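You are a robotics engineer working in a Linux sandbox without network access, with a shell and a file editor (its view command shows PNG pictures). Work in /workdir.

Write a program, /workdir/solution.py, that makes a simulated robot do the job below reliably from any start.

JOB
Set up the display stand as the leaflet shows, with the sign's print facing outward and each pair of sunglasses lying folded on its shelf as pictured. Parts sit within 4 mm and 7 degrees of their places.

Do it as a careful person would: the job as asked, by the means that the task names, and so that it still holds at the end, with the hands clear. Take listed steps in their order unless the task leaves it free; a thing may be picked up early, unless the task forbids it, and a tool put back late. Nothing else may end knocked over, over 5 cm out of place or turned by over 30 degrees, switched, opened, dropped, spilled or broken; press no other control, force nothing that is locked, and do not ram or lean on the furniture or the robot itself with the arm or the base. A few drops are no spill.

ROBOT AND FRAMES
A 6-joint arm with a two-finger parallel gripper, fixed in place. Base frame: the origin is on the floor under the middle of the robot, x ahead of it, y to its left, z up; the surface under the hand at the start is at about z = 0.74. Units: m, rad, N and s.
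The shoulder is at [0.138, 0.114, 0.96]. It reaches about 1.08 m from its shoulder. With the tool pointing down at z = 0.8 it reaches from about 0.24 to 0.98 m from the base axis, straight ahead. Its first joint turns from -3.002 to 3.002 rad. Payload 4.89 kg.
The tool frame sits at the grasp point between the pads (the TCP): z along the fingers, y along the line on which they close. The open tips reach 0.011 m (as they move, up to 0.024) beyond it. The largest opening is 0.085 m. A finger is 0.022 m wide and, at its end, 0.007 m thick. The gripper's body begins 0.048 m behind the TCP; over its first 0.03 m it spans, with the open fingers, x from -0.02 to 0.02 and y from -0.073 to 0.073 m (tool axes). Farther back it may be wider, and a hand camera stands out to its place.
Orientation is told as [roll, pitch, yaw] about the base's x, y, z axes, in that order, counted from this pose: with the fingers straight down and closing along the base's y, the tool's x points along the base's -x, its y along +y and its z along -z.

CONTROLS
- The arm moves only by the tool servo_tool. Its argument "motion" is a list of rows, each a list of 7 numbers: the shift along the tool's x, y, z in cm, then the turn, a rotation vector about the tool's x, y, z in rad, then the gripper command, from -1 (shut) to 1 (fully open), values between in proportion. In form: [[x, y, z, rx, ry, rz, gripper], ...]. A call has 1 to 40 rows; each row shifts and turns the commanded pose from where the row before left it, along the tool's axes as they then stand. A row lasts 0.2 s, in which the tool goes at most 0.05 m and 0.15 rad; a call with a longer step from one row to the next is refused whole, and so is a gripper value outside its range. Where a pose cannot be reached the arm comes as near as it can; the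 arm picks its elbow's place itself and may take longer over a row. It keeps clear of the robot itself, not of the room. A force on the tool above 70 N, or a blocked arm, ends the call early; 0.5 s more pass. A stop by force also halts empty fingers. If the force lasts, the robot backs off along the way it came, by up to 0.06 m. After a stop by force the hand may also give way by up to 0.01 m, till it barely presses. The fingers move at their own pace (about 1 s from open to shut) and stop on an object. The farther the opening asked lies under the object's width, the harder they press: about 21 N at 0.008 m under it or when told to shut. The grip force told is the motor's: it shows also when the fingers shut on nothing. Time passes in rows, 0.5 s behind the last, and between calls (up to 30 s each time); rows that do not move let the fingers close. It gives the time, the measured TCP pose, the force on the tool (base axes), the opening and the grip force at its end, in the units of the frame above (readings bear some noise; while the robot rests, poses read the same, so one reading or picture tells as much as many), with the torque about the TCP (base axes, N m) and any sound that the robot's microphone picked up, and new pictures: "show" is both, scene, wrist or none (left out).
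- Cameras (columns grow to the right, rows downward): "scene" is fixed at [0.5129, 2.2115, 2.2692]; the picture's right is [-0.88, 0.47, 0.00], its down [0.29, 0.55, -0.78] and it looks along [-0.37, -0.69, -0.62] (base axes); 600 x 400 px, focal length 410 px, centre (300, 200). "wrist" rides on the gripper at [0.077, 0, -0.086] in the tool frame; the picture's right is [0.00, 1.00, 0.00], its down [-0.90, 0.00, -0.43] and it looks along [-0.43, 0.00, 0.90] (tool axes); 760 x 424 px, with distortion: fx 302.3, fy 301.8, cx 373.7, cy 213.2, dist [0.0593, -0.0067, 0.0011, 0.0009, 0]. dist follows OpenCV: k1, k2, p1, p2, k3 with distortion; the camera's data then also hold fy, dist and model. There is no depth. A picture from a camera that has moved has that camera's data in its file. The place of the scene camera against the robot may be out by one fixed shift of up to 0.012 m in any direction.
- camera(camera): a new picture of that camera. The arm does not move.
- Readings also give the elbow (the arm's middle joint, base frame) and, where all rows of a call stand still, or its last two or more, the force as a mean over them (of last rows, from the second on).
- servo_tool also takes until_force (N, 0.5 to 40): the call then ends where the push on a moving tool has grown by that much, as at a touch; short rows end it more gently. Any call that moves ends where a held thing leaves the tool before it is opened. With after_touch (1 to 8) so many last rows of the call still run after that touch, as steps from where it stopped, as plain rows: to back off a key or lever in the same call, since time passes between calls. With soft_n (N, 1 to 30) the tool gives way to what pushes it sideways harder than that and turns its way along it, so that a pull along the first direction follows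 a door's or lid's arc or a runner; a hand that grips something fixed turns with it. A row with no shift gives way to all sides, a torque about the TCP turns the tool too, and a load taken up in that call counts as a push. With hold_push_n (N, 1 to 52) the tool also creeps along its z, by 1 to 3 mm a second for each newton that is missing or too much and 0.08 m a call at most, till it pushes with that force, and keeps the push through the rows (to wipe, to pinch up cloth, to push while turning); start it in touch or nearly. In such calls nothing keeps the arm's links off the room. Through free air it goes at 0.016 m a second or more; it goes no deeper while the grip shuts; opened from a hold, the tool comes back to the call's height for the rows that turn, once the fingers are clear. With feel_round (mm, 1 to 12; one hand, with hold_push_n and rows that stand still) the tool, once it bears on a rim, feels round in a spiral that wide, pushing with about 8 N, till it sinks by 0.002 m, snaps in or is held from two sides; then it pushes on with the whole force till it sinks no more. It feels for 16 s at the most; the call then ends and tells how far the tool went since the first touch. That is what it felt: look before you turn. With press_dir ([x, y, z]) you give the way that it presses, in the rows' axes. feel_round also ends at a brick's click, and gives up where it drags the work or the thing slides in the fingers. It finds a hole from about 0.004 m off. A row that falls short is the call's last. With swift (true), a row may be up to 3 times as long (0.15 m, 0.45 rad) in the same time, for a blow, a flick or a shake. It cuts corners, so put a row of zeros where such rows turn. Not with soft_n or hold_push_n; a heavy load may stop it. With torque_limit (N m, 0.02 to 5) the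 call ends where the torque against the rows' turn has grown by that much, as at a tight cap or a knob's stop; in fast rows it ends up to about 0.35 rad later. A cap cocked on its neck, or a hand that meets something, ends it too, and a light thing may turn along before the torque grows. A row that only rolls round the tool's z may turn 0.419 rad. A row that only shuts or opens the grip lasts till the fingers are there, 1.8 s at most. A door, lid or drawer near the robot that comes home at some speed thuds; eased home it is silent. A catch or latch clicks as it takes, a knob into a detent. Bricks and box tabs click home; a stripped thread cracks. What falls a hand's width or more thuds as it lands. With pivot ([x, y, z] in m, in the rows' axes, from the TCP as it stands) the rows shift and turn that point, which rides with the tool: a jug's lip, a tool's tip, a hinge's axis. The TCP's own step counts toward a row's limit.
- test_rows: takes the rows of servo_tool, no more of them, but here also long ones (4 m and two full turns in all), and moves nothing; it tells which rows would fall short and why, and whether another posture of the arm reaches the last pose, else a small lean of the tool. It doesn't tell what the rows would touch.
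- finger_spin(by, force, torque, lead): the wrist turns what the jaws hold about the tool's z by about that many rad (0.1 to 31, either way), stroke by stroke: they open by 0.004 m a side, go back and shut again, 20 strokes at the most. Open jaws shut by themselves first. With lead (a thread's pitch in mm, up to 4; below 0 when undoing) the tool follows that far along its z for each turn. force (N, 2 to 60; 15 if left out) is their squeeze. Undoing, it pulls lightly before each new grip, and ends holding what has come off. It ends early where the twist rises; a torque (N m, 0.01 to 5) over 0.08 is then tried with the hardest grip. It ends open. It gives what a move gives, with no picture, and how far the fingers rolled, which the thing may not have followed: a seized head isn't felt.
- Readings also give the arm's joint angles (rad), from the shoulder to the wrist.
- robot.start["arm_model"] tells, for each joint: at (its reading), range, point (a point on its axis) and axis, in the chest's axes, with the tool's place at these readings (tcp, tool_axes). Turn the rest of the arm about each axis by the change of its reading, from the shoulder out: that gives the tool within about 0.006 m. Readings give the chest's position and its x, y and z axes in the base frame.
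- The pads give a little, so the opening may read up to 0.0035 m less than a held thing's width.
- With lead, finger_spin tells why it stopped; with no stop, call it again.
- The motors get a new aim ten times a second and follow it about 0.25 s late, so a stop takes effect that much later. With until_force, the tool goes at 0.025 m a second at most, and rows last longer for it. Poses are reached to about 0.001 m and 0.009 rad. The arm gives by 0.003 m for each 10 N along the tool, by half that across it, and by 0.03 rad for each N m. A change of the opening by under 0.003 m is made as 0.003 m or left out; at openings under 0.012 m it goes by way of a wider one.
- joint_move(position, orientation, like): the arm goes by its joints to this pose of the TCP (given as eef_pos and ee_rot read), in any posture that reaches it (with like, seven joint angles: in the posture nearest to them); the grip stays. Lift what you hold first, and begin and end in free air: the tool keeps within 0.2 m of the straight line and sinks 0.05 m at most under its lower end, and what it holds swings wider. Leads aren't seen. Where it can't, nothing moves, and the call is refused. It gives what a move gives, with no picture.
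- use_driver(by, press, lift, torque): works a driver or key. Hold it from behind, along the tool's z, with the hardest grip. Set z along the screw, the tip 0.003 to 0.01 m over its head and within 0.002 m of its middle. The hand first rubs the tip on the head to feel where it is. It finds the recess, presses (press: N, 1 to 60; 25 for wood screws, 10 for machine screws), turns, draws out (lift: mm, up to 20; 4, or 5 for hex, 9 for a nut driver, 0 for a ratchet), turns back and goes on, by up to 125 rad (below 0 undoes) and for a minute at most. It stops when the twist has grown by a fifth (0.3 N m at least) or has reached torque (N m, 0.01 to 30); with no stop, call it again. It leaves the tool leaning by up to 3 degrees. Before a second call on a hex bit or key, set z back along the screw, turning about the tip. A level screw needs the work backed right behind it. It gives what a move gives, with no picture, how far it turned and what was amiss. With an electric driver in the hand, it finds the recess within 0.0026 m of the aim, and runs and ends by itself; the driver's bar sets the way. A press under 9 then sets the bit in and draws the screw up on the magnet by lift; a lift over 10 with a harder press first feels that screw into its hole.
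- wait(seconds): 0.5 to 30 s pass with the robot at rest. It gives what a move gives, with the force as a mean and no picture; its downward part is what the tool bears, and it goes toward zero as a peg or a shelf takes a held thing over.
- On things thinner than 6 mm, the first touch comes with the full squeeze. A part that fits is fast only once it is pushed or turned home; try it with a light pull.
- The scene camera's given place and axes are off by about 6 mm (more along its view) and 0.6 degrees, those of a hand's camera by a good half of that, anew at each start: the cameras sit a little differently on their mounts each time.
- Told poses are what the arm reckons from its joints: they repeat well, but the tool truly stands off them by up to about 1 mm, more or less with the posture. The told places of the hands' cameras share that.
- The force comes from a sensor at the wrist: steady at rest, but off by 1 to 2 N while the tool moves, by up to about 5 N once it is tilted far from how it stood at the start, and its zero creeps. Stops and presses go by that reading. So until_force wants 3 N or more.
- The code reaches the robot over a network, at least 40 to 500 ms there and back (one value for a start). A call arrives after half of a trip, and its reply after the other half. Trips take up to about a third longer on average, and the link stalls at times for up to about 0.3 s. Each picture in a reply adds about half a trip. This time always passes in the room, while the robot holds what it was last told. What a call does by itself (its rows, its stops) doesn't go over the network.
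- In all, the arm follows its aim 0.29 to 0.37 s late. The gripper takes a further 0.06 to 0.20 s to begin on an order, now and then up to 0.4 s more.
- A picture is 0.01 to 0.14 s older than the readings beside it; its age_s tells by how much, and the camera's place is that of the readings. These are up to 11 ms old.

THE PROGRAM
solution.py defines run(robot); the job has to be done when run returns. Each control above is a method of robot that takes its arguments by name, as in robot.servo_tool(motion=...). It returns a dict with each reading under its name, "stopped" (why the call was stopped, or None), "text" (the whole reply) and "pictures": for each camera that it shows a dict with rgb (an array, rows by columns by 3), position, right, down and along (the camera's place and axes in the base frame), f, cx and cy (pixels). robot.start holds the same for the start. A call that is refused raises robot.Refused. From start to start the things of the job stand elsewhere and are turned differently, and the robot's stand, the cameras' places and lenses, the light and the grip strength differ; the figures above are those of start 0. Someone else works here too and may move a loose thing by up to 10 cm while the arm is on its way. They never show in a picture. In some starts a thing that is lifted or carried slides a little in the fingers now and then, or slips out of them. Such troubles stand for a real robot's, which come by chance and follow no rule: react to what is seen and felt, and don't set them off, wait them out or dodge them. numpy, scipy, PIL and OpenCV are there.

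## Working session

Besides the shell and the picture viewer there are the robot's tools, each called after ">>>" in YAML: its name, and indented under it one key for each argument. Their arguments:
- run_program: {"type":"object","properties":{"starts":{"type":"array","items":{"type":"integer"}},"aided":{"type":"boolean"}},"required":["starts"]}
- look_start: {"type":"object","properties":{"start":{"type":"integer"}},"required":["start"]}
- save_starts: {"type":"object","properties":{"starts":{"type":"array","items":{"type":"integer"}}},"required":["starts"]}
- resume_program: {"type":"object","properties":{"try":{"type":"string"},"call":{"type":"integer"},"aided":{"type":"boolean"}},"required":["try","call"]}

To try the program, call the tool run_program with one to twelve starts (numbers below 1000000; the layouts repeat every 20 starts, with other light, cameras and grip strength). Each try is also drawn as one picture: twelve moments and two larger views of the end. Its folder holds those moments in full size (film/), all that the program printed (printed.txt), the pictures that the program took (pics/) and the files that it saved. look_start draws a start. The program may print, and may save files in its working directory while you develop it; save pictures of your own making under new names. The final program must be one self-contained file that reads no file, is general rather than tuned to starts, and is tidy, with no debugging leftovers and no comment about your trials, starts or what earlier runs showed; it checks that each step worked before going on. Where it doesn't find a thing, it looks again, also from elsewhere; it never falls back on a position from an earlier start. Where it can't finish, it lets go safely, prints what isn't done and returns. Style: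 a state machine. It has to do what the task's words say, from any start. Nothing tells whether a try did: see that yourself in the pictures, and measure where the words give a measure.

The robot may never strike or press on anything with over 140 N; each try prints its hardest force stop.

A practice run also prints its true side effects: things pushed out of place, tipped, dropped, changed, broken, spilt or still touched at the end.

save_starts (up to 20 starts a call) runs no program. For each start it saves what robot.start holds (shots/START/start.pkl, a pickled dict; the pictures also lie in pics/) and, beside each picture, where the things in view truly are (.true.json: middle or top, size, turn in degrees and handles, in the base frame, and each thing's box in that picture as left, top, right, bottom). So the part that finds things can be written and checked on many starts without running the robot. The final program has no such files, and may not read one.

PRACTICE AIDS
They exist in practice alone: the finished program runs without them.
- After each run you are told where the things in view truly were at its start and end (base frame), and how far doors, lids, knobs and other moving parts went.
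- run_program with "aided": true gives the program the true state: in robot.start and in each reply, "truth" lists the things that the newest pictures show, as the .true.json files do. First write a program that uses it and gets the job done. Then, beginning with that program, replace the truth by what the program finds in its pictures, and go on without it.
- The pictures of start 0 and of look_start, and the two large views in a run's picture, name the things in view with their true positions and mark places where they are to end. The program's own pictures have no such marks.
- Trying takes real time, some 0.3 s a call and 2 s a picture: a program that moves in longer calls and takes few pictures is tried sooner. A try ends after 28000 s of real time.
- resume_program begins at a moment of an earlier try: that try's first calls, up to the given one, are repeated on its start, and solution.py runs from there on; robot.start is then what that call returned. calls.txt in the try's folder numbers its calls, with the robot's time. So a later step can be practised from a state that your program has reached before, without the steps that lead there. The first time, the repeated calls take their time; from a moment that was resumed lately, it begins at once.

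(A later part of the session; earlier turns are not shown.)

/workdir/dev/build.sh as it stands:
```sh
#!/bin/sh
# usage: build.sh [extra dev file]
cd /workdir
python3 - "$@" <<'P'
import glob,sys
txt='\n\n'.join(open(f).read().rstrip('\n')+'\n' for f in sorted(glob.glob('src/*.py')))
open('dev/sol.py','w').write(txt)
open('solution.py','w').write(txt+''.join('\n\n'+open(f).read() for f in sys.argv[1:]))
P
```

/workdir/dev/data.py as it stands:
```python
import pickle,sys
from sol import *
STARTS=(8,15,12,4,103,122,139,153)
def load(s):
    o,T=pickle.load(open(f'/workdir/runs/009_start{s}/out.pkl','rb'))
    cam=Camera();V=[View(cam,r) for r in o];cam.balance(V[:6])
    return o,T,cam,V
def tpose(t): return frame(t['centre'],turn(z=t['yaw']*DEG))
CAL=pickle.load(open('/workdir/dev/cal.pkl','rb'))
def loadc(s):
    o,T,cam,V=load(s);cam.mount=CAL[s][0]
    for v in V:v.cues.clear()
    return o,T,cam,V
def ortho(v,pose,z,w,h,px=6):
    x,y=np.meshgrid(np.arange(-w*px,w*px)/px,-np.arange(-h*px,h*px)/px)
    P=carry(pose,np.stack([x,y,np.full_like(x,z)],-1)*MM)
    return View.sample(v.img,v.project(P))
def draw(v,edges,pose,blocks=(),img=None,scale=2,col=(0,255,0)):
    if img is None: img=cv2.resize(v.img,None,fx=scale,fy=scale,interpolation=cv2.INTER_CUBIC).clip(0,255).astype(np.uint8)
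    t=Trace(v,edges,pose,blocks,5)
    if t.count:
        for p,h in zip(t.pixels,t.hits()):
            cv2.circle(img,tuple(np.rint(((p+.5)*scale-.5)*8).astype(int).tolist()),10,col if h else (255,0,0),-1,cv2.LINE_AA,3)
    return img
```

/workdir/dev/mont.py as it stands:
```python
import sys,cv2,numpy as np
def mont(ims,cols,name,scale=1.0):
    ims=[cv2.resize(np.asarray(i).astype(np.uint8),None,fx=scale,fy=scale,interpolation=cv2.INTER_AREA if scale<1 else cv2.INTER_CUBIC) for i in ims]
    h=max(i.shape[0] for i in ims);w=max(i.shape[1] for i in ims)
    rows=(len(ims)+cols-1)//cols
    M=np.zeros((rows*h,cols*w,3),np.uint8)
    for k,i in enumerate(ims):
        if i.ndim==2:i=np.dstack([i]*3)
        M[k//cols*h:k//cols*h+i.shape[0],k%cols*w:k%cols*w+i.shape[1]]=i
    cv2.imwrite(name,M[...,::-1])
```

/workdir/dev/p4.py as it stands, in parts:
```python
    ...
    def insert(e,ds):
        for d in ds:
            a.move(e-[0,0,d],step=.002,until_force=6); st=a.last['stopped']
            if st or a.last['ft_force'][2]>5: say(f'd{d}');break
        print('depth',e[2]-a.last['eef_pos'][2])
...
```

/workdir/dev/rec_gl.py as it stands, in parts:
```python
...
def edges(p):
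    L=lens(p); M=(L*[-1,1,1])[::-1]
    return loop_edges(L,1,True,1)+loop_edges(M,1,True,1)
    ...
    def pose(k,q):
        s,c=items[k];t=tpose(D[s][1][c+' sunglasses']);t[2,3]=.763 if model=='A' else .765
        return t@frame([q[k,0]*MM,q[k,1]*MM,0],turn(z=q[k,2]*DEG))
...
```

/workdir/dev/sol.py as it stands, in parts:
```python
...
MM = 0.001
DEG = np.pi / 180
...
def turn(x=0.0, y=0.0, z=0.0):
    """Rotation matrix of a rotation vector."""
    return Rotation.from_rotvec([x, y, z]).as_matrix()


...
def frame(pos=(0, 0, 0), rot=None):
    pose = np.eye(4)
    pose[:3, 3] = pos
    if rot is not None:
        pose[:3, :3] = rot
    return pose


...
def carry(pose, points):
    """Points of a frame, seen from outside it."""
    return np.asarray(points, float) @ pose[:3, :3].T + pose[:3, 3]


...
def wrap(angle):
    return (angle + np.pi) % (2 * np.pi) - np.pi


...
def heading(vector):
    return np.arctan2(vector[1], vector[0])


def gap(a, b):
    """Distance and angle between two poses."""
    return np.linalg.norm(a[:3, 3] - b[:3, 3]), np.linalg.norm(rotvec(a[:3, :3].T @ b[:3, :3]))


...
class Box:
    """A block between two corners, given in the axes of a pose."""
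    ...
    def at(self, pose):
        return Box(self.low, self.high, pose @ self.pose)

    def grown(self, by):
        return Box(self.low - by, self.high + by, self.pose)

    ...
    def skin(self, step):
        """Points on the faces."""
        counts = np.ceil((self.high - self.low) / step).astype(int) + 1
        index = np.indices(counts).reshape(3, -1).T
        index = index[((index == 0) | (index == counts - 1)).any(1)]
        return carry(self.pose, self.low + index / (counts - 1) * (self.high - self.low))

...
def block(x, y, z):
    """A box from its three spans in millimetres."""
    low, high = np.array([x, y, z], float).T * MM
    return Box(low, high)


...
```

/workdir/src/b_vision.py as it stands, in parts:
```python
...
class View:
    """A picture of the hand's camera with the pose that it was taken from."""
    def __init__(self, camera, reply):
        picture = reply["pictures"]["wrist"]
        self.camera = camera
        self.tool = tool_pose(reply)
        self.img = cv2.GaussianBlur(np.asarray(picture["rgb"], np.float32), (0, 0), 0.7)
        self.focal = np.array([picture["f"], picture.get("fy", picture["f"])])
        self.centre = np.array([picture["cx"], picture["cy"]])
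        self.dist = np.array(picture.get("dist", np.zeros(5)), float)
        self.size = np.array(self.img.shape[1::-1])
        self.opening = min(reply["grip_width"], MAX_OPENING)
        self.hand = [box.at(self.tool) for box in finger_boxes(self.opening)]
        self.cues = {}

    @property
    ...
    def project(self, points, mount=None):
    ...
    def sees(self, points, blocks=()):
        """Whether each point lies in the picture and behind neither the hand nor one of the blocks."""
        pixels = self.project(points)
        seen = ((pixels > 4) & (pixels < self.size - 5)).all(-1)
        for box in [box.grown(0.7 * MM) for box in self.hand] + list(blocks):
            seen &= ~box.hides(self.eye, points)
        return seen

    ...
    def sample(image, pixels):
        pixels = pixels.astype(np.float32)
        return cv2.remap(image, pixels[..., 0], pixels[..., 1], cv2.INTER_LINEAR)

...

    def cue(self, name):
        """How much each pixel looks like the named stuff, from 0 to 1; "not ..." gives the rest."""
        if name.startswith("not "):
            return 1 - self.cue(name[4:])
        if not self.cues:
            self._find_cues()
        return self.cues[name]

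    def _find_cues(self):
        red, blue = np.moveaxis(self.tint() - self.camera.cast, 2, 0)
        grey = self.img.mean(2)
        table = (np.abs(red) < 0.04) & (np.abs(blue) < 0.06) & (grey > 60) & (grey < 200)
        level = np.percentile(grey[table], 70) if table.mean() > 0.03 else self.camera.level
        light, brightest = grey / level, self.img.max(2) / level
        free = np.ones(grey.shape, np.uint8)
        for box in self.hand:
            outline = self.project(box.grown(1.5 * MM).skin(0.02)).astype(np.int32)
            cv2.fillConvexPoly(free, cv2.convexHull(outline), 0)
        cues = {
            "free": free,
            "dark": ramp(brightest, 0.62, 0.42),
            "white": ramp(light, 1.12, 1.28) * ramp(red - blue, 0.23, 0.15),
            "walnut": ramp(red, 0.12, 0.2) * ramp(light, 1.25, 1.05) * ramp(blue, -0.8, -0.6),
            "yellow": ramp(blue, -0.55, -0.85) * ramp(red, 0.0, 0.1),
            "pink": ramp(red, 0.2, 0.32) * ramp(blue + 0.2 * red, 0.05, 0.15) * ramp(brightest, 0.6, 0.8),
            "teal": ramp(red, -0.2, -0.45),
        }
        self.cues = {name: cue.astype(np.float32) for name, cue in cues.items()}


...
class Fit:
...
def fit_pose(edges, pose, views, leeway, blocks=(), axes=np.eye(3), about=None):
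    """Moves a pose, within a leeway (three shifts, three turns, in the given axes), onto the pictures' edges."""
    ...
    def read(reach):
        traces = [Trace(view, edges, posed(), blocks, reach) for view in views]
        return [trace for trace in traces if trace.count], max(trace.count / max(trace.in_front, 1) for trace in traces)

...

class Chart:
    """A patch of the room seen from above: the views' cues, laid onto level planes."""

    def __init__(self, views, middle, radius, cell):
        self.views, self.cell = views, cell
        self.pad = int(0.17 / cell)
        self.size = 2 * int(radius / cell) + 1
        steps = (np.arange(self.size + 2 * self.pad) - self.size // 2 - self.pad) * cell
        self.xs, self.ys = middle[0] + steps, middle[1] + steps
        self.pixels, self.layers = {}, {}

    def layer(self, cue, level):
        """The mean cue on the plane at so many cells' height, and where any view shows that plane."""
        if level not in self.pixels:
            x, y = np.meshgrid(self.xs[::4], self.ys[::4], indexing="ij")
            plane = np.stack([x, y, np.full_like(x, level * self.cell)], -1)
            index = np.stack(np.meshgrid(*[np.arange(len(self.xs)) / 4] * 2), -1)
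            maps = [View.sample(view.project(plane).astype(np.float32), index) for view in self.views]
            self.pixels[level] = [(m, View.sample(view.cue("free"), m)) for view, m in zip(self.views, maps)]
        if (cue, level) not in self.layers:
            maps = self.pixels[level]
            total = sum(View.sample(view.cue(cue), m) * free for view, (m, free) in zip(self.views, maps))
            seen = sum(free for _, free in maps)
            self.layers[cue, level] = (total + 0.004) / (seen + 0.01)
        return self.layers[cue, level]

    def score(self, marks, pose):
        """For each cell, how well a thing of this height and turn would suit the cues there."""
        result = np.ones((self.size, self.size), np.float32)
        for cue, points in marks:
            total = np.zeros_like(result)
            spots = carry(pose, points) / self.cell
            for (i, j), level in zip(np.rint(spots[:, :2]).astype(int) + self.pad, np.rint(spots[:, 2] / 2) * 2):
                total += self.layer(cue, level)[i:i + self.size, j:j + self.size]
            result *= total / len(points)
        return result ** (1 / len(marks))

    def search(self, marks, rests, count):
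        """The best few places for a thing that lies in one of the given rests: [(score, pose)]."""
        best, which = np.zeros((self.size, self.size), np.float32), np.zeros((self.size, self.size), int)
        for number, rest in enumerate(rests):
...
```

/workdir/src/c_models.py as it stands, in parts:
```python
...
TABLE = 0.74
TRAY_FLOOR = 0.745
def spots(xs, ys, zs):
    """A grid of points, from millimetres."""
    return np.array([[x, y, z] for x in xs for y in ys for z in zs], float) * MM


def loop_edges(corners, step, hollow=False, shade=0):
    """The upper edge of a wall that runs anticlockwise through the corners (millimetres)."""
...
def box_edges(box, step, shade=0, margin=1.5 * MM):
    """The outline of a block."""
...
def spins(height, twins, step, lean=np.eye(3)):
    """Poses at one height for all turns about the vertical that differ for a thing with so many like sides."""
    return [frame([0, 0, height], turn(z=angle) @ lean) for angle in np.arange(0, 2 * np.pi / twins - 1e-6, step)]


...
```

```bash
cd /workdir && cat >> src/c_models.py <<'E'


class Post:
    twins = 4

    def __init__(self, size, length):
        self.name, self.length = size + " post", length
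        top = length / 2
        self.boxes = [block((-6, 6), (-6, 6), (-top, top))]
        self.edges = box_edges(self.boxes[0], 4 * MM, margin=2.5 * MM)
        self.marks = [("yellow", spots([0], [0], np.linspace(24 - top, top - 3, 6))),
                      ("yellow", spots([0], [0], (top - 11, top - 3))),
                      ("not yellow", spots([0], [0], (top + 18, top + 26))),
                      ("not yellow", spots((-14, 14), (-14, 14), (top - 4, 24 - top)))]
        self.rests = spins(TRAY_FLOOR + top * MM, 4, 90 * DEG)


class Sign:
    name = "sign"
    twins = 1

    def __init__(self):
        self.boxes = [block((-35, 35), (-2.5, 2.5), (-31, 31))]
        self.edges = box_edges(self.boxes[0], 4 * MM, -1)
        self.marks = [("dark", spots((-28, -14, 0, 14, 28), [0], (-12, 0, 12, 24))),
                      ("not dark", np.concatenate([spots((-45, 45), [0], (-10, 10, 28)), spots((-25, 0, 25), [0], [46])])),
                      ("not dark", spots((-25, 0, 25), (-24, 24), (-10, 28)))]
        self.rests = spins(TRAY_FLOOR + 31 * MM, 2, 7.5 * DEG)


class Shelf:
    name = "shelf"
    twins = 2

    def __init__(self):
        self.boxes = [block((-79, 79), (-24, 24), (4, 11)), block((-9, 9), (-9, 9), (-11, 4))]
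        self.edges = box_edges(self.boxes[0], 6 * MM, 1)
        self.marks = [("white", spots((-70, -45, -15, 15, 45, 70), (-16, 0, 16), [11])),
                      ("not white", spots((-88, 88), (-16, 0, 16), [11])),
                      ("not white", spots(range(-70, 71, 28), (-33, 33), [11]))]
        self.rests = spins(TRAY_FLOOR + 11 * MM, 2, 4 * DEG)


class Glasses:
    twins = 1
    SLIM = [[62.7, 1, -0.2], [63.8, 9.2, 2.4], [58.4, 17, 5.9], [45.8, 17.9, 7.8], [36, 18.9, 9], [26.8, 16.8, 8.9],
            [16.6, 14.9, 8.6], [9.3, 8.9, 6.6], [10.8, 1, 4], [13.5, -5.7, 1.8], [17.9, -11.9, -0.2],
            [25.2, -17.7, -2.2], [36, -18.1, -3], [46.9, -17.7, -3.9], [58.2, -14.9, -4.5], [63.1, -7, -2.8]]
    BOLD = [[59.8, 1, 2.2], [60.2, 8.2, 4.3], [57.2, 16.2, 7.7], [45.1, 16.6, 10.7], [36, 17.9, 12.3],
            [27.3, 16, 12.1], [17.7, 14.1, 11.2], [9.5, 8.9, 8.5], [9, 1, 6], [12, -6.1, 4], [16.3, -13.1, 2.1],
            [24, -19.8, 0.1], [36, -19, 0], [48, -19.8, -2], [56, -13.3, -1.6], [58.3, -5.6, 0.4]]

    def __init__(self, colour, lens, below, above):
        self.name = colour + " sunglasses"
        lenses = [np.array(lens), (np.array(lens) * [-1, 1, 1])[::-1]]
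        self.boxes = [block((-72, 72), (-21, 21), (-below, above))]
        left, right = (loop_edges(outline, 10 * MM, True, 1) for outline in lenses)
        self.edges = left + right
        rim = self.edges.points - self.edges.others * 1.5 * MM
        self.marks = [(colour, np.concatenate([rim[::2], spots((-68, 68), [13], [0]), spots([0], [7], [8])])),
                      ("dark", (self.edges.points + self.edges.others * 7 * MM)[::2]),
                      ("not " + colour, spots((-36, 36), [0], [4]))]
        self.rests = spins(TRAY_FLOOR + below * MM, 1, 5 * DEG)
E
dev/build.sh; cat > dev/t_find.py <<'E'
from data import *
import time
K={'short brass post':Post('short',50),'medium brass post':Post('medium',85),'tall brass post':Post('tall',120),'black name sign':Sign(),'white display shelf':Shelf(),
'pink sunglasses':Glasses('pink',Glasses.SLIM,18,11),'yellow sunglasses':Glasses('yellow',Glasses.SLIM,18,11),'teal sunglasses':Glasses('teal',Glasses.BOLD,20,12)}
if __name__=='__main__':
  for s in STARTS:
    o,T,cam,V=loadc(s);t0=time.time()
    ch=Chart(V[:6],[.5,-.1],.6,.004)
    print(s)
    for n,k in K.items():
        tr=[tpose(t) for m,t in T.items() if t['name']==n]
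        f=ch.search(k.marks,k.rests,5 if 'shelf' in n else 3)
        out=[]
        for a,p in f:
            e=min(tr,key=lambda t:gap(p,t)[0])
            out.append('%.2f d%3d a%4d'%(a,gap(p,e)[0]*1e3,wrap((heading(p[:,0])-heading(e[:,0]))*k.twins)/k.twins/DEG))
        print('   %-18s'%n,' | '.join(out))
    print(round(time.time()-t0,1))
E
python3 dev/t_find.py
```

```text
8
   short brass post   0.97 d635 a -40 | 0.94 d602 a -40 | 0.89 d  7 a -40
   medium brass post  0.96 d  3 a -40 | 0.88 d 95 a -40 | 0.73 d427 a -40
   tall brass post    0.99 d  5 a -40 | 0.71 d 20 a -40 | 0.62 d 88 a -40
   black name sign    0.88 d  1 a  -1 | 0.88 d1096 a -91 | 0.87 d162 a -68
   white display shelf 1.00 d  3 a   0 | 1.00 d  3 a   0 | 1.00 d  3 a   2 | 0.82 d 23 a  -1 | 0.82 d 17 a   8
   pink sunglasses    0.85 d  2 a   0 | 0.57 d301 a-145 | 0.57 d318 a-140
   yellow sunglasses  0.76 d  2 a   0 | 0.57 d446 a-145 | 0.57 d462 a-140
   teal sunglasses    0.88 d  1 a   0 | 0.65 d 72 a   8 | 0.59 d 68 a -11
0.9
15
   short brass post   0.97 d624 a  42 | 0.95 d587 a  42 | 0.92 d503 a  42
   medium brass post  0.92 d  2 a  42 | 0.75 d 98 a  42 | 0.74 d421 a  42
   tall brass post    0.91 d  5 a  42 | 0.61 d485 a  42 | 0.57 d 95 a  42
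   black name sign    0.86 d186 a -68 | 0.85 d162 a -68 | 0.85 d110 a -68
   white display shelf 1.00 d  2 a   0 | 1.00 d  7 a   0 | 1.00 d  4 a   0 | 0.95 d  9 a   0 | 0.82 d 12 a   9
   pink sunglasses    0.84 d  1 a  -2 | 0.56 d 75 a   7 | 0.53 d1061 a  77
   yellow sunglasses  0.77 d  1 a  -2 | 0.53 d1032 a  77 | 0.52 d1074 a -57
   teal sunglasses    0.87 d  2 a   0 | 0.62 d 69 a   8 | 0.58 d 69 a -11
0.7
12
   short brass post   0.99 d208 a -45 | 0.96 d580 a -45 | 0.95 d611 a -45
   medium brass post  0.97 d  6 a -45 | 0.93 d 92 a -45 | 0.83 d110 a -45
   tall brass post    0.98 d  7 a -45 | 0.66 d  9 a -45 | 0.64 d 96 a -45
   black name sign    0.85 d105 a -83 | 0.84 d 79 a -83 | 0.83 d119 a-106
   white display shelf 1.00 d  5 a   3 | 0.99 d  0 a   3 | 0.99 d  7 a   3 | 0.87 d  9 a   3 | 0.86 d 11 a   3
   pink sunglasses    0.89 d  1 a   0 | 0.58 d342 a-144 | 0.56 d355 a-135
   yellow sunglasses  0.80 d  0 a   0 | 0.58 d507 a-144 | 0.56 d520 a-135
   teal sunglasses    0.85 d  1 a   1 | 0.59 d 71 a  15 | 0.57 d453 a-178
0.7
4
   short brass post   0.97 d  6 a -45 | 0.96 d575 a -45 | 0.95 d542 a -45
   medium brass post  0.96 d  4 a -45 | 0.86 d 92 a -45 | 0.81 d106 a -45
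   tall brass post    0.98 d  7 a -45 | 0.71 d  9 a -45 | 0.65 d 23 a -45
   black name sign    0.86 d181 a -58 | 0.85 d 78 a-103 | 0.84 d158 a -58
   white display shelf 1.00 d  1 a  -1 | 1.00 d  3 a   3 | 1.00 d  0 a   3 | 0.82 d 14 a  11 | 0.82 d562 a -60
   pink sunglasses    0.92 d  2 a  -1 | 0.59 d 76 a  -1 | 0.58 d 30 a-131
   yellow sunglasses  0.87 d  2 a  -1 | 0.53 d989 a  73 | 0.53 d1009 a -65
   teal sunglasses    0.90 d  0 a  -1 | 0.61 d 68 a   9 | 0.57 d 69 a -11
0.7
103
   short brass post   0.99 d589 a   6 | 0.99 d624 a   6 | 0.88 d514 a   6
   medium brass post  0.79 d674 a   6 | 0.72 d704 a   6 | 0.71 d458 a   6
   tall brass post    0.86 d 13 a   6 | 0.76 d657 a   6 | 0.64 d733 a   6
   black name sign    0.87 d 81 a -59 | 0.85 d169 a -74 | 0.84 d118 a -89
   white display shelf 1.00 d  2 a   0 | 1.00 d  4 a   0 | 0.99 d  1 a   0 | 0.82 d 29 a  -4 | 0.81 d 27 a  -4
   pink sunglasses    0.73 d  2 a  -1 | 0.62 d 15 a-176 | 0.58 d 35 a  48
   yellow sunglasses  0.79 d  3 a   3 | 0.55 d 14 a-167 | 0.54 d525 a -17
   teal sunglasses    0.87 d  1 a   3 | 0.61 d579 a  18 | 0.60 d 69 a  13
0.6
122
   short brass post   0.97 d  5 a -45 | 0.96 d573 a -45 | 0.94 d546 a -45
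   medium brass post  0.99 d104 a -45 | 0.98 d  5 a -45 | 0.79 d 93 a -45
   tall brass post    1.00 d  2 a -45 | 0.84 d 18 a -45 | 0.63 d 14 a -45
   black name sign    0.86 d107 a -68 | 0.86 d162 a -68 | 0.86 d183 a -68
   white display shelf 1.00 d  4 a   3 | 1.00 d  3 a  -1 | 1.00 d  2 a  -3 | 0.83 d 13 a  -9 | 0.82 d 13 a  11
   pink sunglasses    0.83 d  2 a   0 | 0.58 d 76 a -11 | 0.56 d 14 a   8
   yellow sunglasses  0.75 d  2 a   4 | 0.54 d 75 a   8 | 0.52 d 16 a 179
   teal sunglasses    0.82 d  2 a   0 | 0.57 d 69 a   8 | 0.56 d 72 a -11
0.7
139
   short brass post   0.96 d 88 a -42 | 0.95 d472 a -42 | 0.95 d  5 a -42
   medium brass post  1.00 d104 a -42 | 0.97 d  4 a -42 | 0.82 d 17 a -42
   tall brass post    1.00 d  4 a -42 | 0.81 d 20 a -42 | 0.79 d 12 a -42
   black name sign    0.86 d 94 a -60 | 0.86 d119 a-112 | 0.85 d178 a -60
   white display shelf 1.00 d  3 a   0 | 1.00 d  4 a   1 | 1.00 d  4 a   1 | 0.83 d 13 a  13 | 0.82 d 12 a  13
   pink sunglasses    0.85 d  3 a   1 | 0.57 d643 a 161 | 0.56 d672 a-149
   yellow sunglasses  0.78 d  4 a  -4 | 0.55 d1067 a  -9 | 0.53 d 25 a-139
   teal sunglasses    0.86 d  3 a   2 | 0.59 d 72 a  16 | 0.55 d1037 a-178
0.7
153
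   short brass post   0.98 d582 a -45 | 0.95 d616 a -45 | 0.92 d  7 a -45
   medium brass post  0.97 d  4 a -45 | 0.95 d 93 a -45 | 0.70 d110 a -45
   tall brass post    0.98 d  7 a -45 | 0.71 d  9 a -45 | 0.70 d 25 a -45
   black name sign    0.84 d112 a-114 | 0.84 d160 a -69 | 0.83 d 92 a-114
   white display shelf 1.00 d  6 a   0 | 1.00 d  4 a   3 | 1.00 d  7 a  -1 | 0.85 d  9 a  11 | 0.85 d 10 a -11
   pink sunglasses    0.79 d  2 a  -2 | 0.57 d325 a-143 | 0.57 d313 a-148
   yellow sunglasses  0.72 d  2 a   2 | 0.57 d490 a-143 | 0.57 d478 a-148
   teal sunglasses    0.79 d  3 a   2 | 0.58 d399 a-137 | 0.58 d420 a-176
0.7
```

```bash
cd /workdir && cat dev/leaf.py | head -50; python3 - <<'E'
import sys;sys.path.insert(0,'dev')
from data import *
from mont import mont
ims=[]
for s in (8,103):
  o,T,cam,V=loadc(s)
  t=tpose(T['display leaflet'])
  print(s,T['display leaflet'],T['walnut display base']['centre'])
  for v in (V[2],V[3],V[4],V[5]):
    im=v.img.clip(0,255).astype(np.uint8).copy()
    for a,b in (((-210,-96,-132),(210,-96,-132)),((-210,-96,-132),(-210,30,132)),((210,-96,-132),(210,30,132)),((-210,-96,-132),(-210,96,-132)),((210,-96,-132),(210,96,-132))):
        P=v.project(carry(t,np.linspace(a,b,20)*MM))
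        cv2.polylines(im,[P.astype(np.int32)],False,(255,0,0),1)
    ims.append(im)
mont(ims,2,'dev/a.png',.9)
E
```

```text
import cv2,pickle,numpy as np
o=pickle.load(open('runs/005_start1/out.pkl','rb'))
p=o[19]['pictures']['wrist']
K=np.array([[p['f'],0,p['cx']],[0,p['fy'],p['cy']],[0,0,1]])
S=4;K2=K.copy();K2[:2]*=S
mx,my=cv2.initUndistortRectifyMap(K,np.array(p['dist']),None,K2,(760*S,424*S),cv2.CV_32F)
im=cv2.rotate(cv2.remap(p['rgb'][...,::-1],mx,my,cv2.INTER_CUBIC),cv2.ROTATE_180)
g=cv2.GaussianBlur(im.astype(np.float32).mean(2),(0,0),2)
def und(x,y):
    u=759-(180+(x+.5)/3-.5);v=423-(110+(y+.5)/3-.5)
    q=cv2.undistortPoints(np.array([[[u,v]]]),K,np.array(p['dist']),P=K2)[0,0]
    return np.array([760*S-1-q[0],424*S-1-q[1]])
def line(segs):
    P=[]
    for a,b in segs:
        a,b=und(*a),und(*b);d=(b-a)/np.linalg.norm(b-a);n=np.array([-d[1],d[0]])
        for t in np.linspace(0,1,20):
            s=np.arange(-12,12,.25);q=a+(b-a)*t+s[:,None]*n
            v=cv2.remap(g,q[None,:,0].astype('f'),q[None,:,1].astype('f'),1)[0]
            P.append(q[np.argmax(abs(np.gradient(v)))])
    l=cv2.fitLine(np.array(P,'f'),cv2.DIST_HUBER,0,.01,.01).ravel()
    return np.cross([l[2],l[3],1],[l[2]+l[0],l[3]+l[1],1])
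T=line([((370,89),(900,90))]);B=line([((400,607),(930,610))]);L=line([((329,280),(341,430))]);R=line([((1027,160),(1016,275)),((996,440),(982,570))])
X=lambda a,b:(np.cross(a,b)/np.cross(a,b)[2])[:2]
src=np.array([X(T,L),X(T,R),X(B,R),X(B,L)],'f')
k=5
dst=np.array([[-110,-90],[110,-90],[110,90],[-110,90]],'f')*k+[750,480]
H=cv2.getPerspectiveTransform(src,dst.astype('f'))
r=cv2.warpPerspective(im,H,(1500,960),flags=cv2.INTER_CUBIC)
r=np.clip(r*1.5,0,255).astype('uint8')
cv2.imwrite('dev/leaf_rect.png',r)
for x in range(-140,150,10):
    cv2.line(r,(750+x*k,0),(750+x*k,15),(255,0,0));cv2.putText(r,str(x),(738+x*k,27),0,.4,(255,0,0))
for y in range(-90,100,10):
    cv2.line(r,(0,480-y*k),(15,480-y*k),(255,0,0));cv2.putText(r,str(y),(17,484-y*k),0,.4,(255,0,0))
cv2.imwrite('dev/a.png',r)
8 {'name': 'display leaflet', 'centre': [0.636, -0.593, 0.873], 'size': [0.42, 0.193, 0.265], 'yaw': -133.0, 'tilt': 0, 'foot_top_z': [0.74, 1.005]} [0.425, -0.319, 0.754]
103 {'name': 'display leaflet', 'centre': [0.749, 0.071, 0.873], 'size': [0.42, 0.193, 0.265], 'yaw': -97.0, 'tilt': 0, 'foot_top_z': [0.74, 1.005]} [0.447, 0.128, 0.754]
```

View /workdir/dev/a.png

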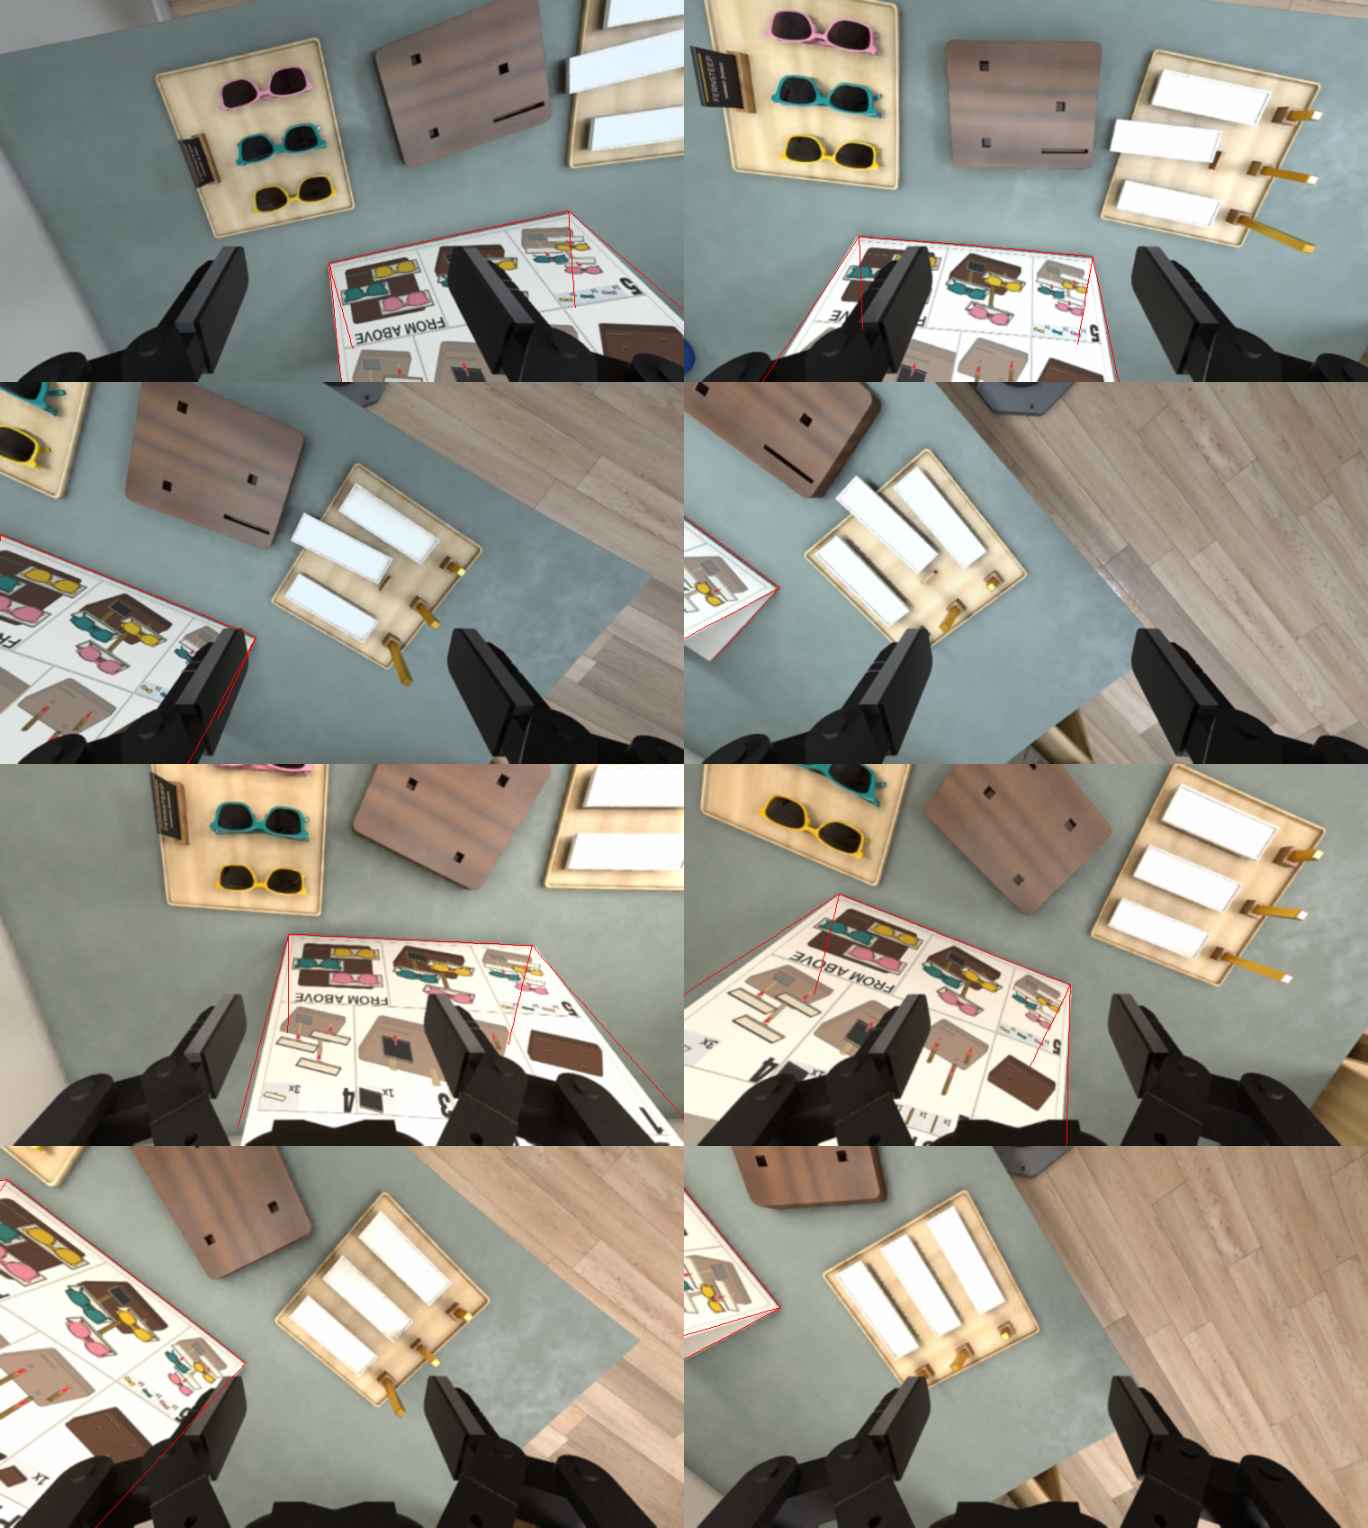

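```bash
cd /workdir
cat >> src/c_models.py <<'E'


class Leaflet:
    """The leaflet is a tent card; its frame lies in the middle of the front's lower edge."""

    name = "leaflet"
    twins = 1

    def __init__(self):
        lean = frame(rot=turn(x=-26.8 * DEG))
        self.boxes = [block((-212, 212), (-2, 30), (0, 297)).at(lean), block((-212, 212), (110, 200), (0, 240))]
        margin = np.concatenate([spots(range(-200, 201, 40), [0], [8]), spots((-202, 202), [0], range(30, 151, 30))])
        self.marks = [("white", carry(lean, margin)), ("not white", spots(range(-200, 201, 40), [-12], [0])),
                      ("not white", carry(lean, spots((-224, 224), [0], range(0, 121, 30))))]
        self.rests = spins(TABLE, 1, 3 * DEG)
E
python3 - <<'E'
p='/workdir/src/b_vision.py';s=open(p).read()
s=s.replace("""        free = np.ones(grey.shape, np.uint8)
        for box in self.hand:
            outline = self.project(box.grown(1.5 * MM).skin(0.02)).astype(np.int32)
            cv2.fillConvexPoly(free, cv2.convexHull(outline), 0)
        cues = {
            "free": free,
""","""        cues = {
""")
s=s.replace("""    def cue(self, name):
""","""    def beside(self, boxes):
        \"\"\"A mask of the pixels that show neither the hand nor one of the boxes.\"\"\"
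        free = np.ones(self.img.shape[:2], np.float32)
        for box in self.hand + list(boxes):
            outline = self.project(box.grown(1.5 * MM).skin(0.03)).astype(np.int32)
            cv2.fillConvexPoly(free, cv2.convexHull(outline), 0)
        return free

    def cue(self, name):
""")
a=s.index('class Chart:');b=s.index('    def score(self, marks, pose)')
s=s[:a]+'''class Chart:
    """A patch of the room seen from above: the views' cues, laid onto level planes."""

    def __init__(self, views, middle, radius, cell):
        self.views, self.cell = views, cell
        self.pad = int(0.25 / cell)
        self.size = 2 * int(radius / cell) + 1
        steps = (np.arange(self.size + 2 * self.pad) - self.size // 2 - self.pad) * cell
        self.xs, self.ys = middle[0] + steps, middle[1] + steps
        self.pixels = {}
        self.ignore(())

    def ignore(self, boxes):
        """Leaves out the pixels that these boxes account for."""
        self.free = [view.beside(boxes) for view in self.views]
        self.layers = {}

    def layer(self, cue, level):
        """The views' mean cue on the plane at so many cells' height; 0.4 where no view shows it."""
        if level not in self.pixels:
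            x, y = np.meshgrid(self.xs[::4], self.ys[::4], indexing="ij")
            plane = np.stack([x, y, np.full_like(x, level * self.cell)], -1)
            index = np.stack(np.meshgrid(*[np.arange(len(self.xs)) / 4] * 2), -1)
            self.pixels[level] = [View.sample(view.project(plane).astype(np.float32), index) for view in self.views]
        if (cue, level) not in self.layers:
            total, seen = 0.04, 0.1
            for view, free, pixels in zip(self.views, self.free, self.pixels[level]):
                total = total + View.sample(view.cue(cue) * free, pixels)
                seen = seen + View.sample(free, pixels)
            self.layers[cue, level] = total / seen
        return self.layers[cue, level]

'''+s[b:]
open(p,'w').write(s)
E
dev/build.sh; cat > dev/t_find.py <<'E'
from data import *
import time
K={'display leaflet':Leaflet(),'pink sunglasses':Glasses('pink',Glasses.SLIM,18,11),'yellow sunglasses':Glasses('yellow',Glasses.SLIM,18,11),'teal sunglasses':Glasses('teal',Glasses.BOLD,20,12),'white display shelf':Shelf(),
'black name sign':Sign(),'tall brass post':Post('tall',120),'medium brass post':Post('medium',85),'short brass post':Post('short',50)}
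if __name__=='__main__':
  for s in STARTS:
    o,T,cam,V=loadc(s);t0=time.time()
    ch=Chart(V[:11],[.55,-.15],.6,.004)
    print(s);known=[]
    for n,k in K.items():
        tr=[tpose(t) for m,t in T.items() if t['name']==n]
        if 'leaf' in n: tr=[tr[0]@frame([0,-.0965,-.133])]
        f=ch.search(k.marks,k.rests,3)
        out=[]
        for a,p in f:
            e=min(tr,key=lambda t:gap(p,t)[0])
            out.append('%.2f d%3d a%4d'%(a,gap(p,e)[0]*1e3,wrap((heading(p[:,0])-heading(e[:,0]))*k.twins)/k.twins/DEG))
            if 'leaf' not in n:
                hold=[Box([-.1,-.1,0],[.1,.1,.764],frame([*p[:2,3],0]))] if 'post' in n or 'sign' in n else []
                F=max((fit_pose(k.edges,p@frame(rot=turn(z=y*DEG)),V[:11],[.004,.004,.0005,0,0,.15],hold) for y in ((0,30,60) if 'post' in n else (0,))),key=lambda F:F.quality)
                out[-1]+=' q%.2f d%5.1f a%3d'%(F.quality,gap(F.pose,e)[0]*1e3,wrap((heading(F.pose[:,0])-heading(e[:,0]))*k.twins)/k.twins/DEG)
        if 'shelf' not in n:
            known+=[b.at(f[0][1]).grown(.004) for b in k.boxes];ch.ignore(known)
        if 'sungl' not in n and 'shelf' not in n or s==8: print('   %-8s'%n[:8],' | '.join(out))
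    print(round(time.time()-t0,1))
E
python3 dev/t_find.py
```

```text
8
   display  0.96 d  6 a   1 | 0.88 d 16 a  -2 | 0.82 d  9 a  -5
   pink sun 0.82 d  1 a   0 q0.99 d  1.5 a  0 | 0.55 d317 a-171 q0.20 d321.7 a-174 | 0.53 d 75 a -11 q0.31 d 73.9 a -7
   yellow s 0.81 d  0 a   0 q0.98 d  1.8 a  0 | 0.55 d462 a-171 q0.20 d468.0 a-174 | 0.52 d 73 a   0 q0.34 d 74.4 a -2
   teal sun 0.88 d  2 a   0 q0.93 d  1.3 a  0 | 0.64 d 70 a   8 q0.49 d 72.8 a 11 | 0.60 d 16 a-150 q0.33 d 18.3 a-147
   white di 0.99 d  5 a   2 q0.93 d  1.5 a  0 | 0.99 d  6 a   0 q0.92 d  0.8 a  0 | 0.99 d  5 a   0 q0.93 d  2.0 a  0
   black na 0.86 d  2 a  -1 q0.99 d  1.1 a  0 | 0.83 d1096 a-106 q0.85 d1101.8 a-87 | 0.82 d1081 a-128 q0.35 d1092.8 a-138
   tall bra 0.97 d  7 a -40 q1.00 d  1.5 a -1 | 0.67 d 23 a -40 q0.71 d 15.7 a -2 | 0.64 d 11 a -40 q1.00 d  1.3 a-16
   medium b 0.95 d  3 a -40 q0.94 d  1.4 a  0 | 0.62 d114 a -40 q0.42 d113.6 a 31 | 0.62 d103 a -40 q0.59 d106.6 a-30
   short br 0.88 d  6 a -40 q0.98 d  1.0 a  0 | 0.62 d 98 a -40 q0.47 d 86.8 a-11 | 0.62 d203 a -40 q0.50 d205.1 a  6
2.7
15
   display  0.96 d  5 a   0 | 0.80 d 70 a   0 | 0.79 d 11 a  -4
   black na 0.80 d  2 a  -1 q0.98 d  2.2 a  1 | 0.78 d577 a -68 q0.47 d577.3 a-90 | 0.75 d308 a  -1 q0.22 d307.1 a -3
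   tall bra 0.90 d  7 a  42 q0.97 d  0.8 a  2 | 0.62 d  9 a  42 q0.97 d  1.1 a  1 | 0.58 d644 a  42 q0.32 d645.0 a 41
   medium b 0.92 d  2 a  42 q0.88 d  0.3 a -3 | 0.60 d751 a  42 q0.46 d756.8 a 13 | 0.60 d748 a  42 q0.59 d759.8 a -6
   short br 0.84 d  6 a  42 q0.86 d  0.6 a 17 | 0.62 d 96 a  42 q0.68 d 84.3 a-29 | 0.60 d445 a  42 q0.35 d456.2 a 10
2.6
12
   display  0.96 d  3 a   0 | 0.82 d 18 a  -2 | 0.79 d 48 a   0
   black na 0.76 d224 a -83 q0.19 d218.0 a-72 | 0.74 d511 a -23 q0.27 d517.4 a-20 | 0.74 d387 a  20 q0.19 d386.4 a 18
   tall bra 0.95 d  6 a -45 q0.97 d  0.5 a  0 | 0.64 d 94 a -45 q0.44 d 98.5 a-13 | 0.59 d800 a -45 q0.15 d801.5 a-37
   medium b 0.94 d  3 a -45 q0.94 d  0.4 a  0 | 0.63 d 23 a -45 q0.59 d 10.7 a  2 | 0.61 d104 a -45 q0.70 d105.7 a  0
   short br 0.87 d  4 a -45 q0.95 d  0.6 a -2 | 0.61 d211 a -45 q0.44 d207.8 a 21 | 0.61 d102 a -45 q0.56 d 97.9 a -6
2.5
4
   display  0.98 d  4 a   1 | 0.85 d 18 a  -2 | 0.81 d 69 a   1
   black na 0.78 d451 a   1 q0.15 d447.6 a -3 | 0.76 d  4 a   1 q0.80 d  1.1 a  0 | 0.70 d457 a   1 q0.18 d450.2 a -3
   tall bra 0.96 d  6 a -45 q0.99 d  0.4 a -1 | 0.68 d 21 a -45 q0.98 d  0.3 a  0 | 0.61 d 93 a -45 q0.37 d 92.7 a-30
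   medium b 0.91 d  3 a -45 q0.92 d  0.7 a  3 | 0.62 d105 a -45 q0.46 d111.5 a-37 | 0.60 d 82 a -45 q0.44 d 83.6 a-38
   short br 0.90 d  4 a -45 q0.92 d  0.5 a -1 | 0.63 d334 a -45 q0.21 d332.9 a  8 | 0.62 d299 a -45 q0.22 d298.4 a 39
2.7
103
   display  0.96 d  5 a   0 | 0.82 d 12 a   0 | 0.80 d 68 a   0
   black na 0.79 d373 a-112 q0.14 d373.5 a-113 | 0.74 d  5 a   0 q1.00 d  1.6 a  0 | 0.74 d387 a-119 q0.13 d372.2 a-114
   tall bra 0.58 d660 a   6 q0.26 d661.0 a-14 | 0.58 d619 a   6 q0.26 d625.6 a-14 | 0.58 d638 a   6 q0.27 d636.0 a-25
   medium b 0.62 d408 a   6 q0.16 d417.0 a 32 | 0.62 d461 a   6 q0.13 d454.3 a  4 | 0.60 d439 a   6 q0.15 d442.1 a 32
   short br 0.62 d467 a   6 q0.18 d464.7 a 16 | 0.60 d770 a   6 q0.48 d773.9 a-22 | 0.60 d452 a   6 q0.17 d461.2 a 28
2.5
122
   display  0.99 d  5 a   0 | 0.82 d 12 a   5 | 0.81 d 16 a  -5
   black na 0.77 d  5 a   6 q0.97 d  2.2 a  0 | 0.68 d430 a-121 q0.17 d433.1 a-120 | 0.68 d 23 a  21 q0.38 d 18.6 a  0
   tall bra 0.97 d  4 a -45 q0.99 d  0.6 a  1 | 0.73 d 20 a -45 q0.99 d  0.8 a  0 | 0.66 d 12 a -45 q0.96 d  0.6 a-15
   medium b 0.96 d  2 a -45 q1.00 d  1.0 a  0 | 0.73 d 20 a -45 q0.92 d  3.1 a -5 | 0.62 d118 a -45 q0.63 d119.9 a  0
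   short br 0.90 d  5 a -45 q0.82 d  1.0 a  4 | 0.62 d798 a -45 q0.77 d791.8 a-10 | 0.62 d216 a -45 q0.55 d216.6 a-44
2.5
139
   display  0.97 d  6 a   0 | 0.81 d 17 a   3 | 0.81 d 34 a   0
   black na 0.80 d  7 a   6 q0.90 d  1.6 a  0 | 0.78 d431 a   0 q0.18 d430.1 a -3 | 0.74 d 20 a -15 q0.90 d  4.3 a  1
   tall bra 0.97 d  5 a -42 q0.98 d  1.3 a -4 | 0.78 d 10 a -42 q0.98 d  1.6 a -4 | 0.72 d 22 a -42 q0.99 d  0.4 a -4
   medium b 0.95 d  2 a -42 q0.99 d  1.1 a  0 | 0.80 d 15 a -42 q0.88 d  1.1 a -7 | 0.62 d113 a -42 q0.56 d101.5 a-29
   short br 0.91 d  4 a -42 q0.91 d  1.2 a  0 | 0.62 d111 a -42 q0.38 d105.7 a 23 | 0.62 d221 a -42 q0.47 d216.7 a-10
2.5
153
   display  0.99 d  3 a   0 | 0.82 d 17 a   0 | 0.81 d 35 a   0
   black na 0.74 d233 a -92 q0.30 d227.8 a-110 | 0.73 d  5 a  -2 q0.89 d  0.7 a  0 | 0.72 d447 a -17 q0.16 d454.0 a-22
   tall bra 0.96 d 10 a -45 q0.96 d  2.9 a -4 | 0.76 d  7 a -45 q0.97 d  2.7 a -3 | 0.63 d 96 a -45 q0.34 d 94.9 a-41
   medium b 0.93 d  6 a -45 q0.97 d  1.2 a -2 | 0.66 d 27 a -45 q0.59 d 18.4 a  0 | 0.62 d106 a -45 q0.52 d105.8 a-30
   short br 0.93 d  8 a -45 q0.85 d  1.8 a  2 | 0.62 d 97 a -45 q0.54 d 85.4 a  0 | 0.59 d702 a -45 q0.40 d703.1 a-13
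2.4
```

```bash
cd /workdir && python3 - <<'E'
import sys;sys.path.insert(0,'dev')
from data import *
from mont import mont
ims=[]
for s in STARTS:
  o,T,cam,V=loadc(s)
  t=tpose(T['black name sign'])
  n=0
  for v in V:
    if v.sees(carry(t,[[0,0,0.01],[.035,0,.03],[-.035,0,.03]])).sum()<2 or n>=7: continue
    c=v.project(t[:3,3]);n+=1
    im=cv2.getRectSubPix(v.img.clip(0,255).astype(np.uint8),(110,110),tuple(c.tolist()))
    d=cv2.getRectSubPix((v.cue('dark')*255).astype(np.uint8),(110,110),tuple(c.tolist()))
    ims.append(np.hstack([im,np.dstack([d]*3)]))
  ims+=[np.zeros((110,220,3))]*(7-n)
mont(ims,7,'dev/a.png',1.2)
E
```

```text
(no output)
```

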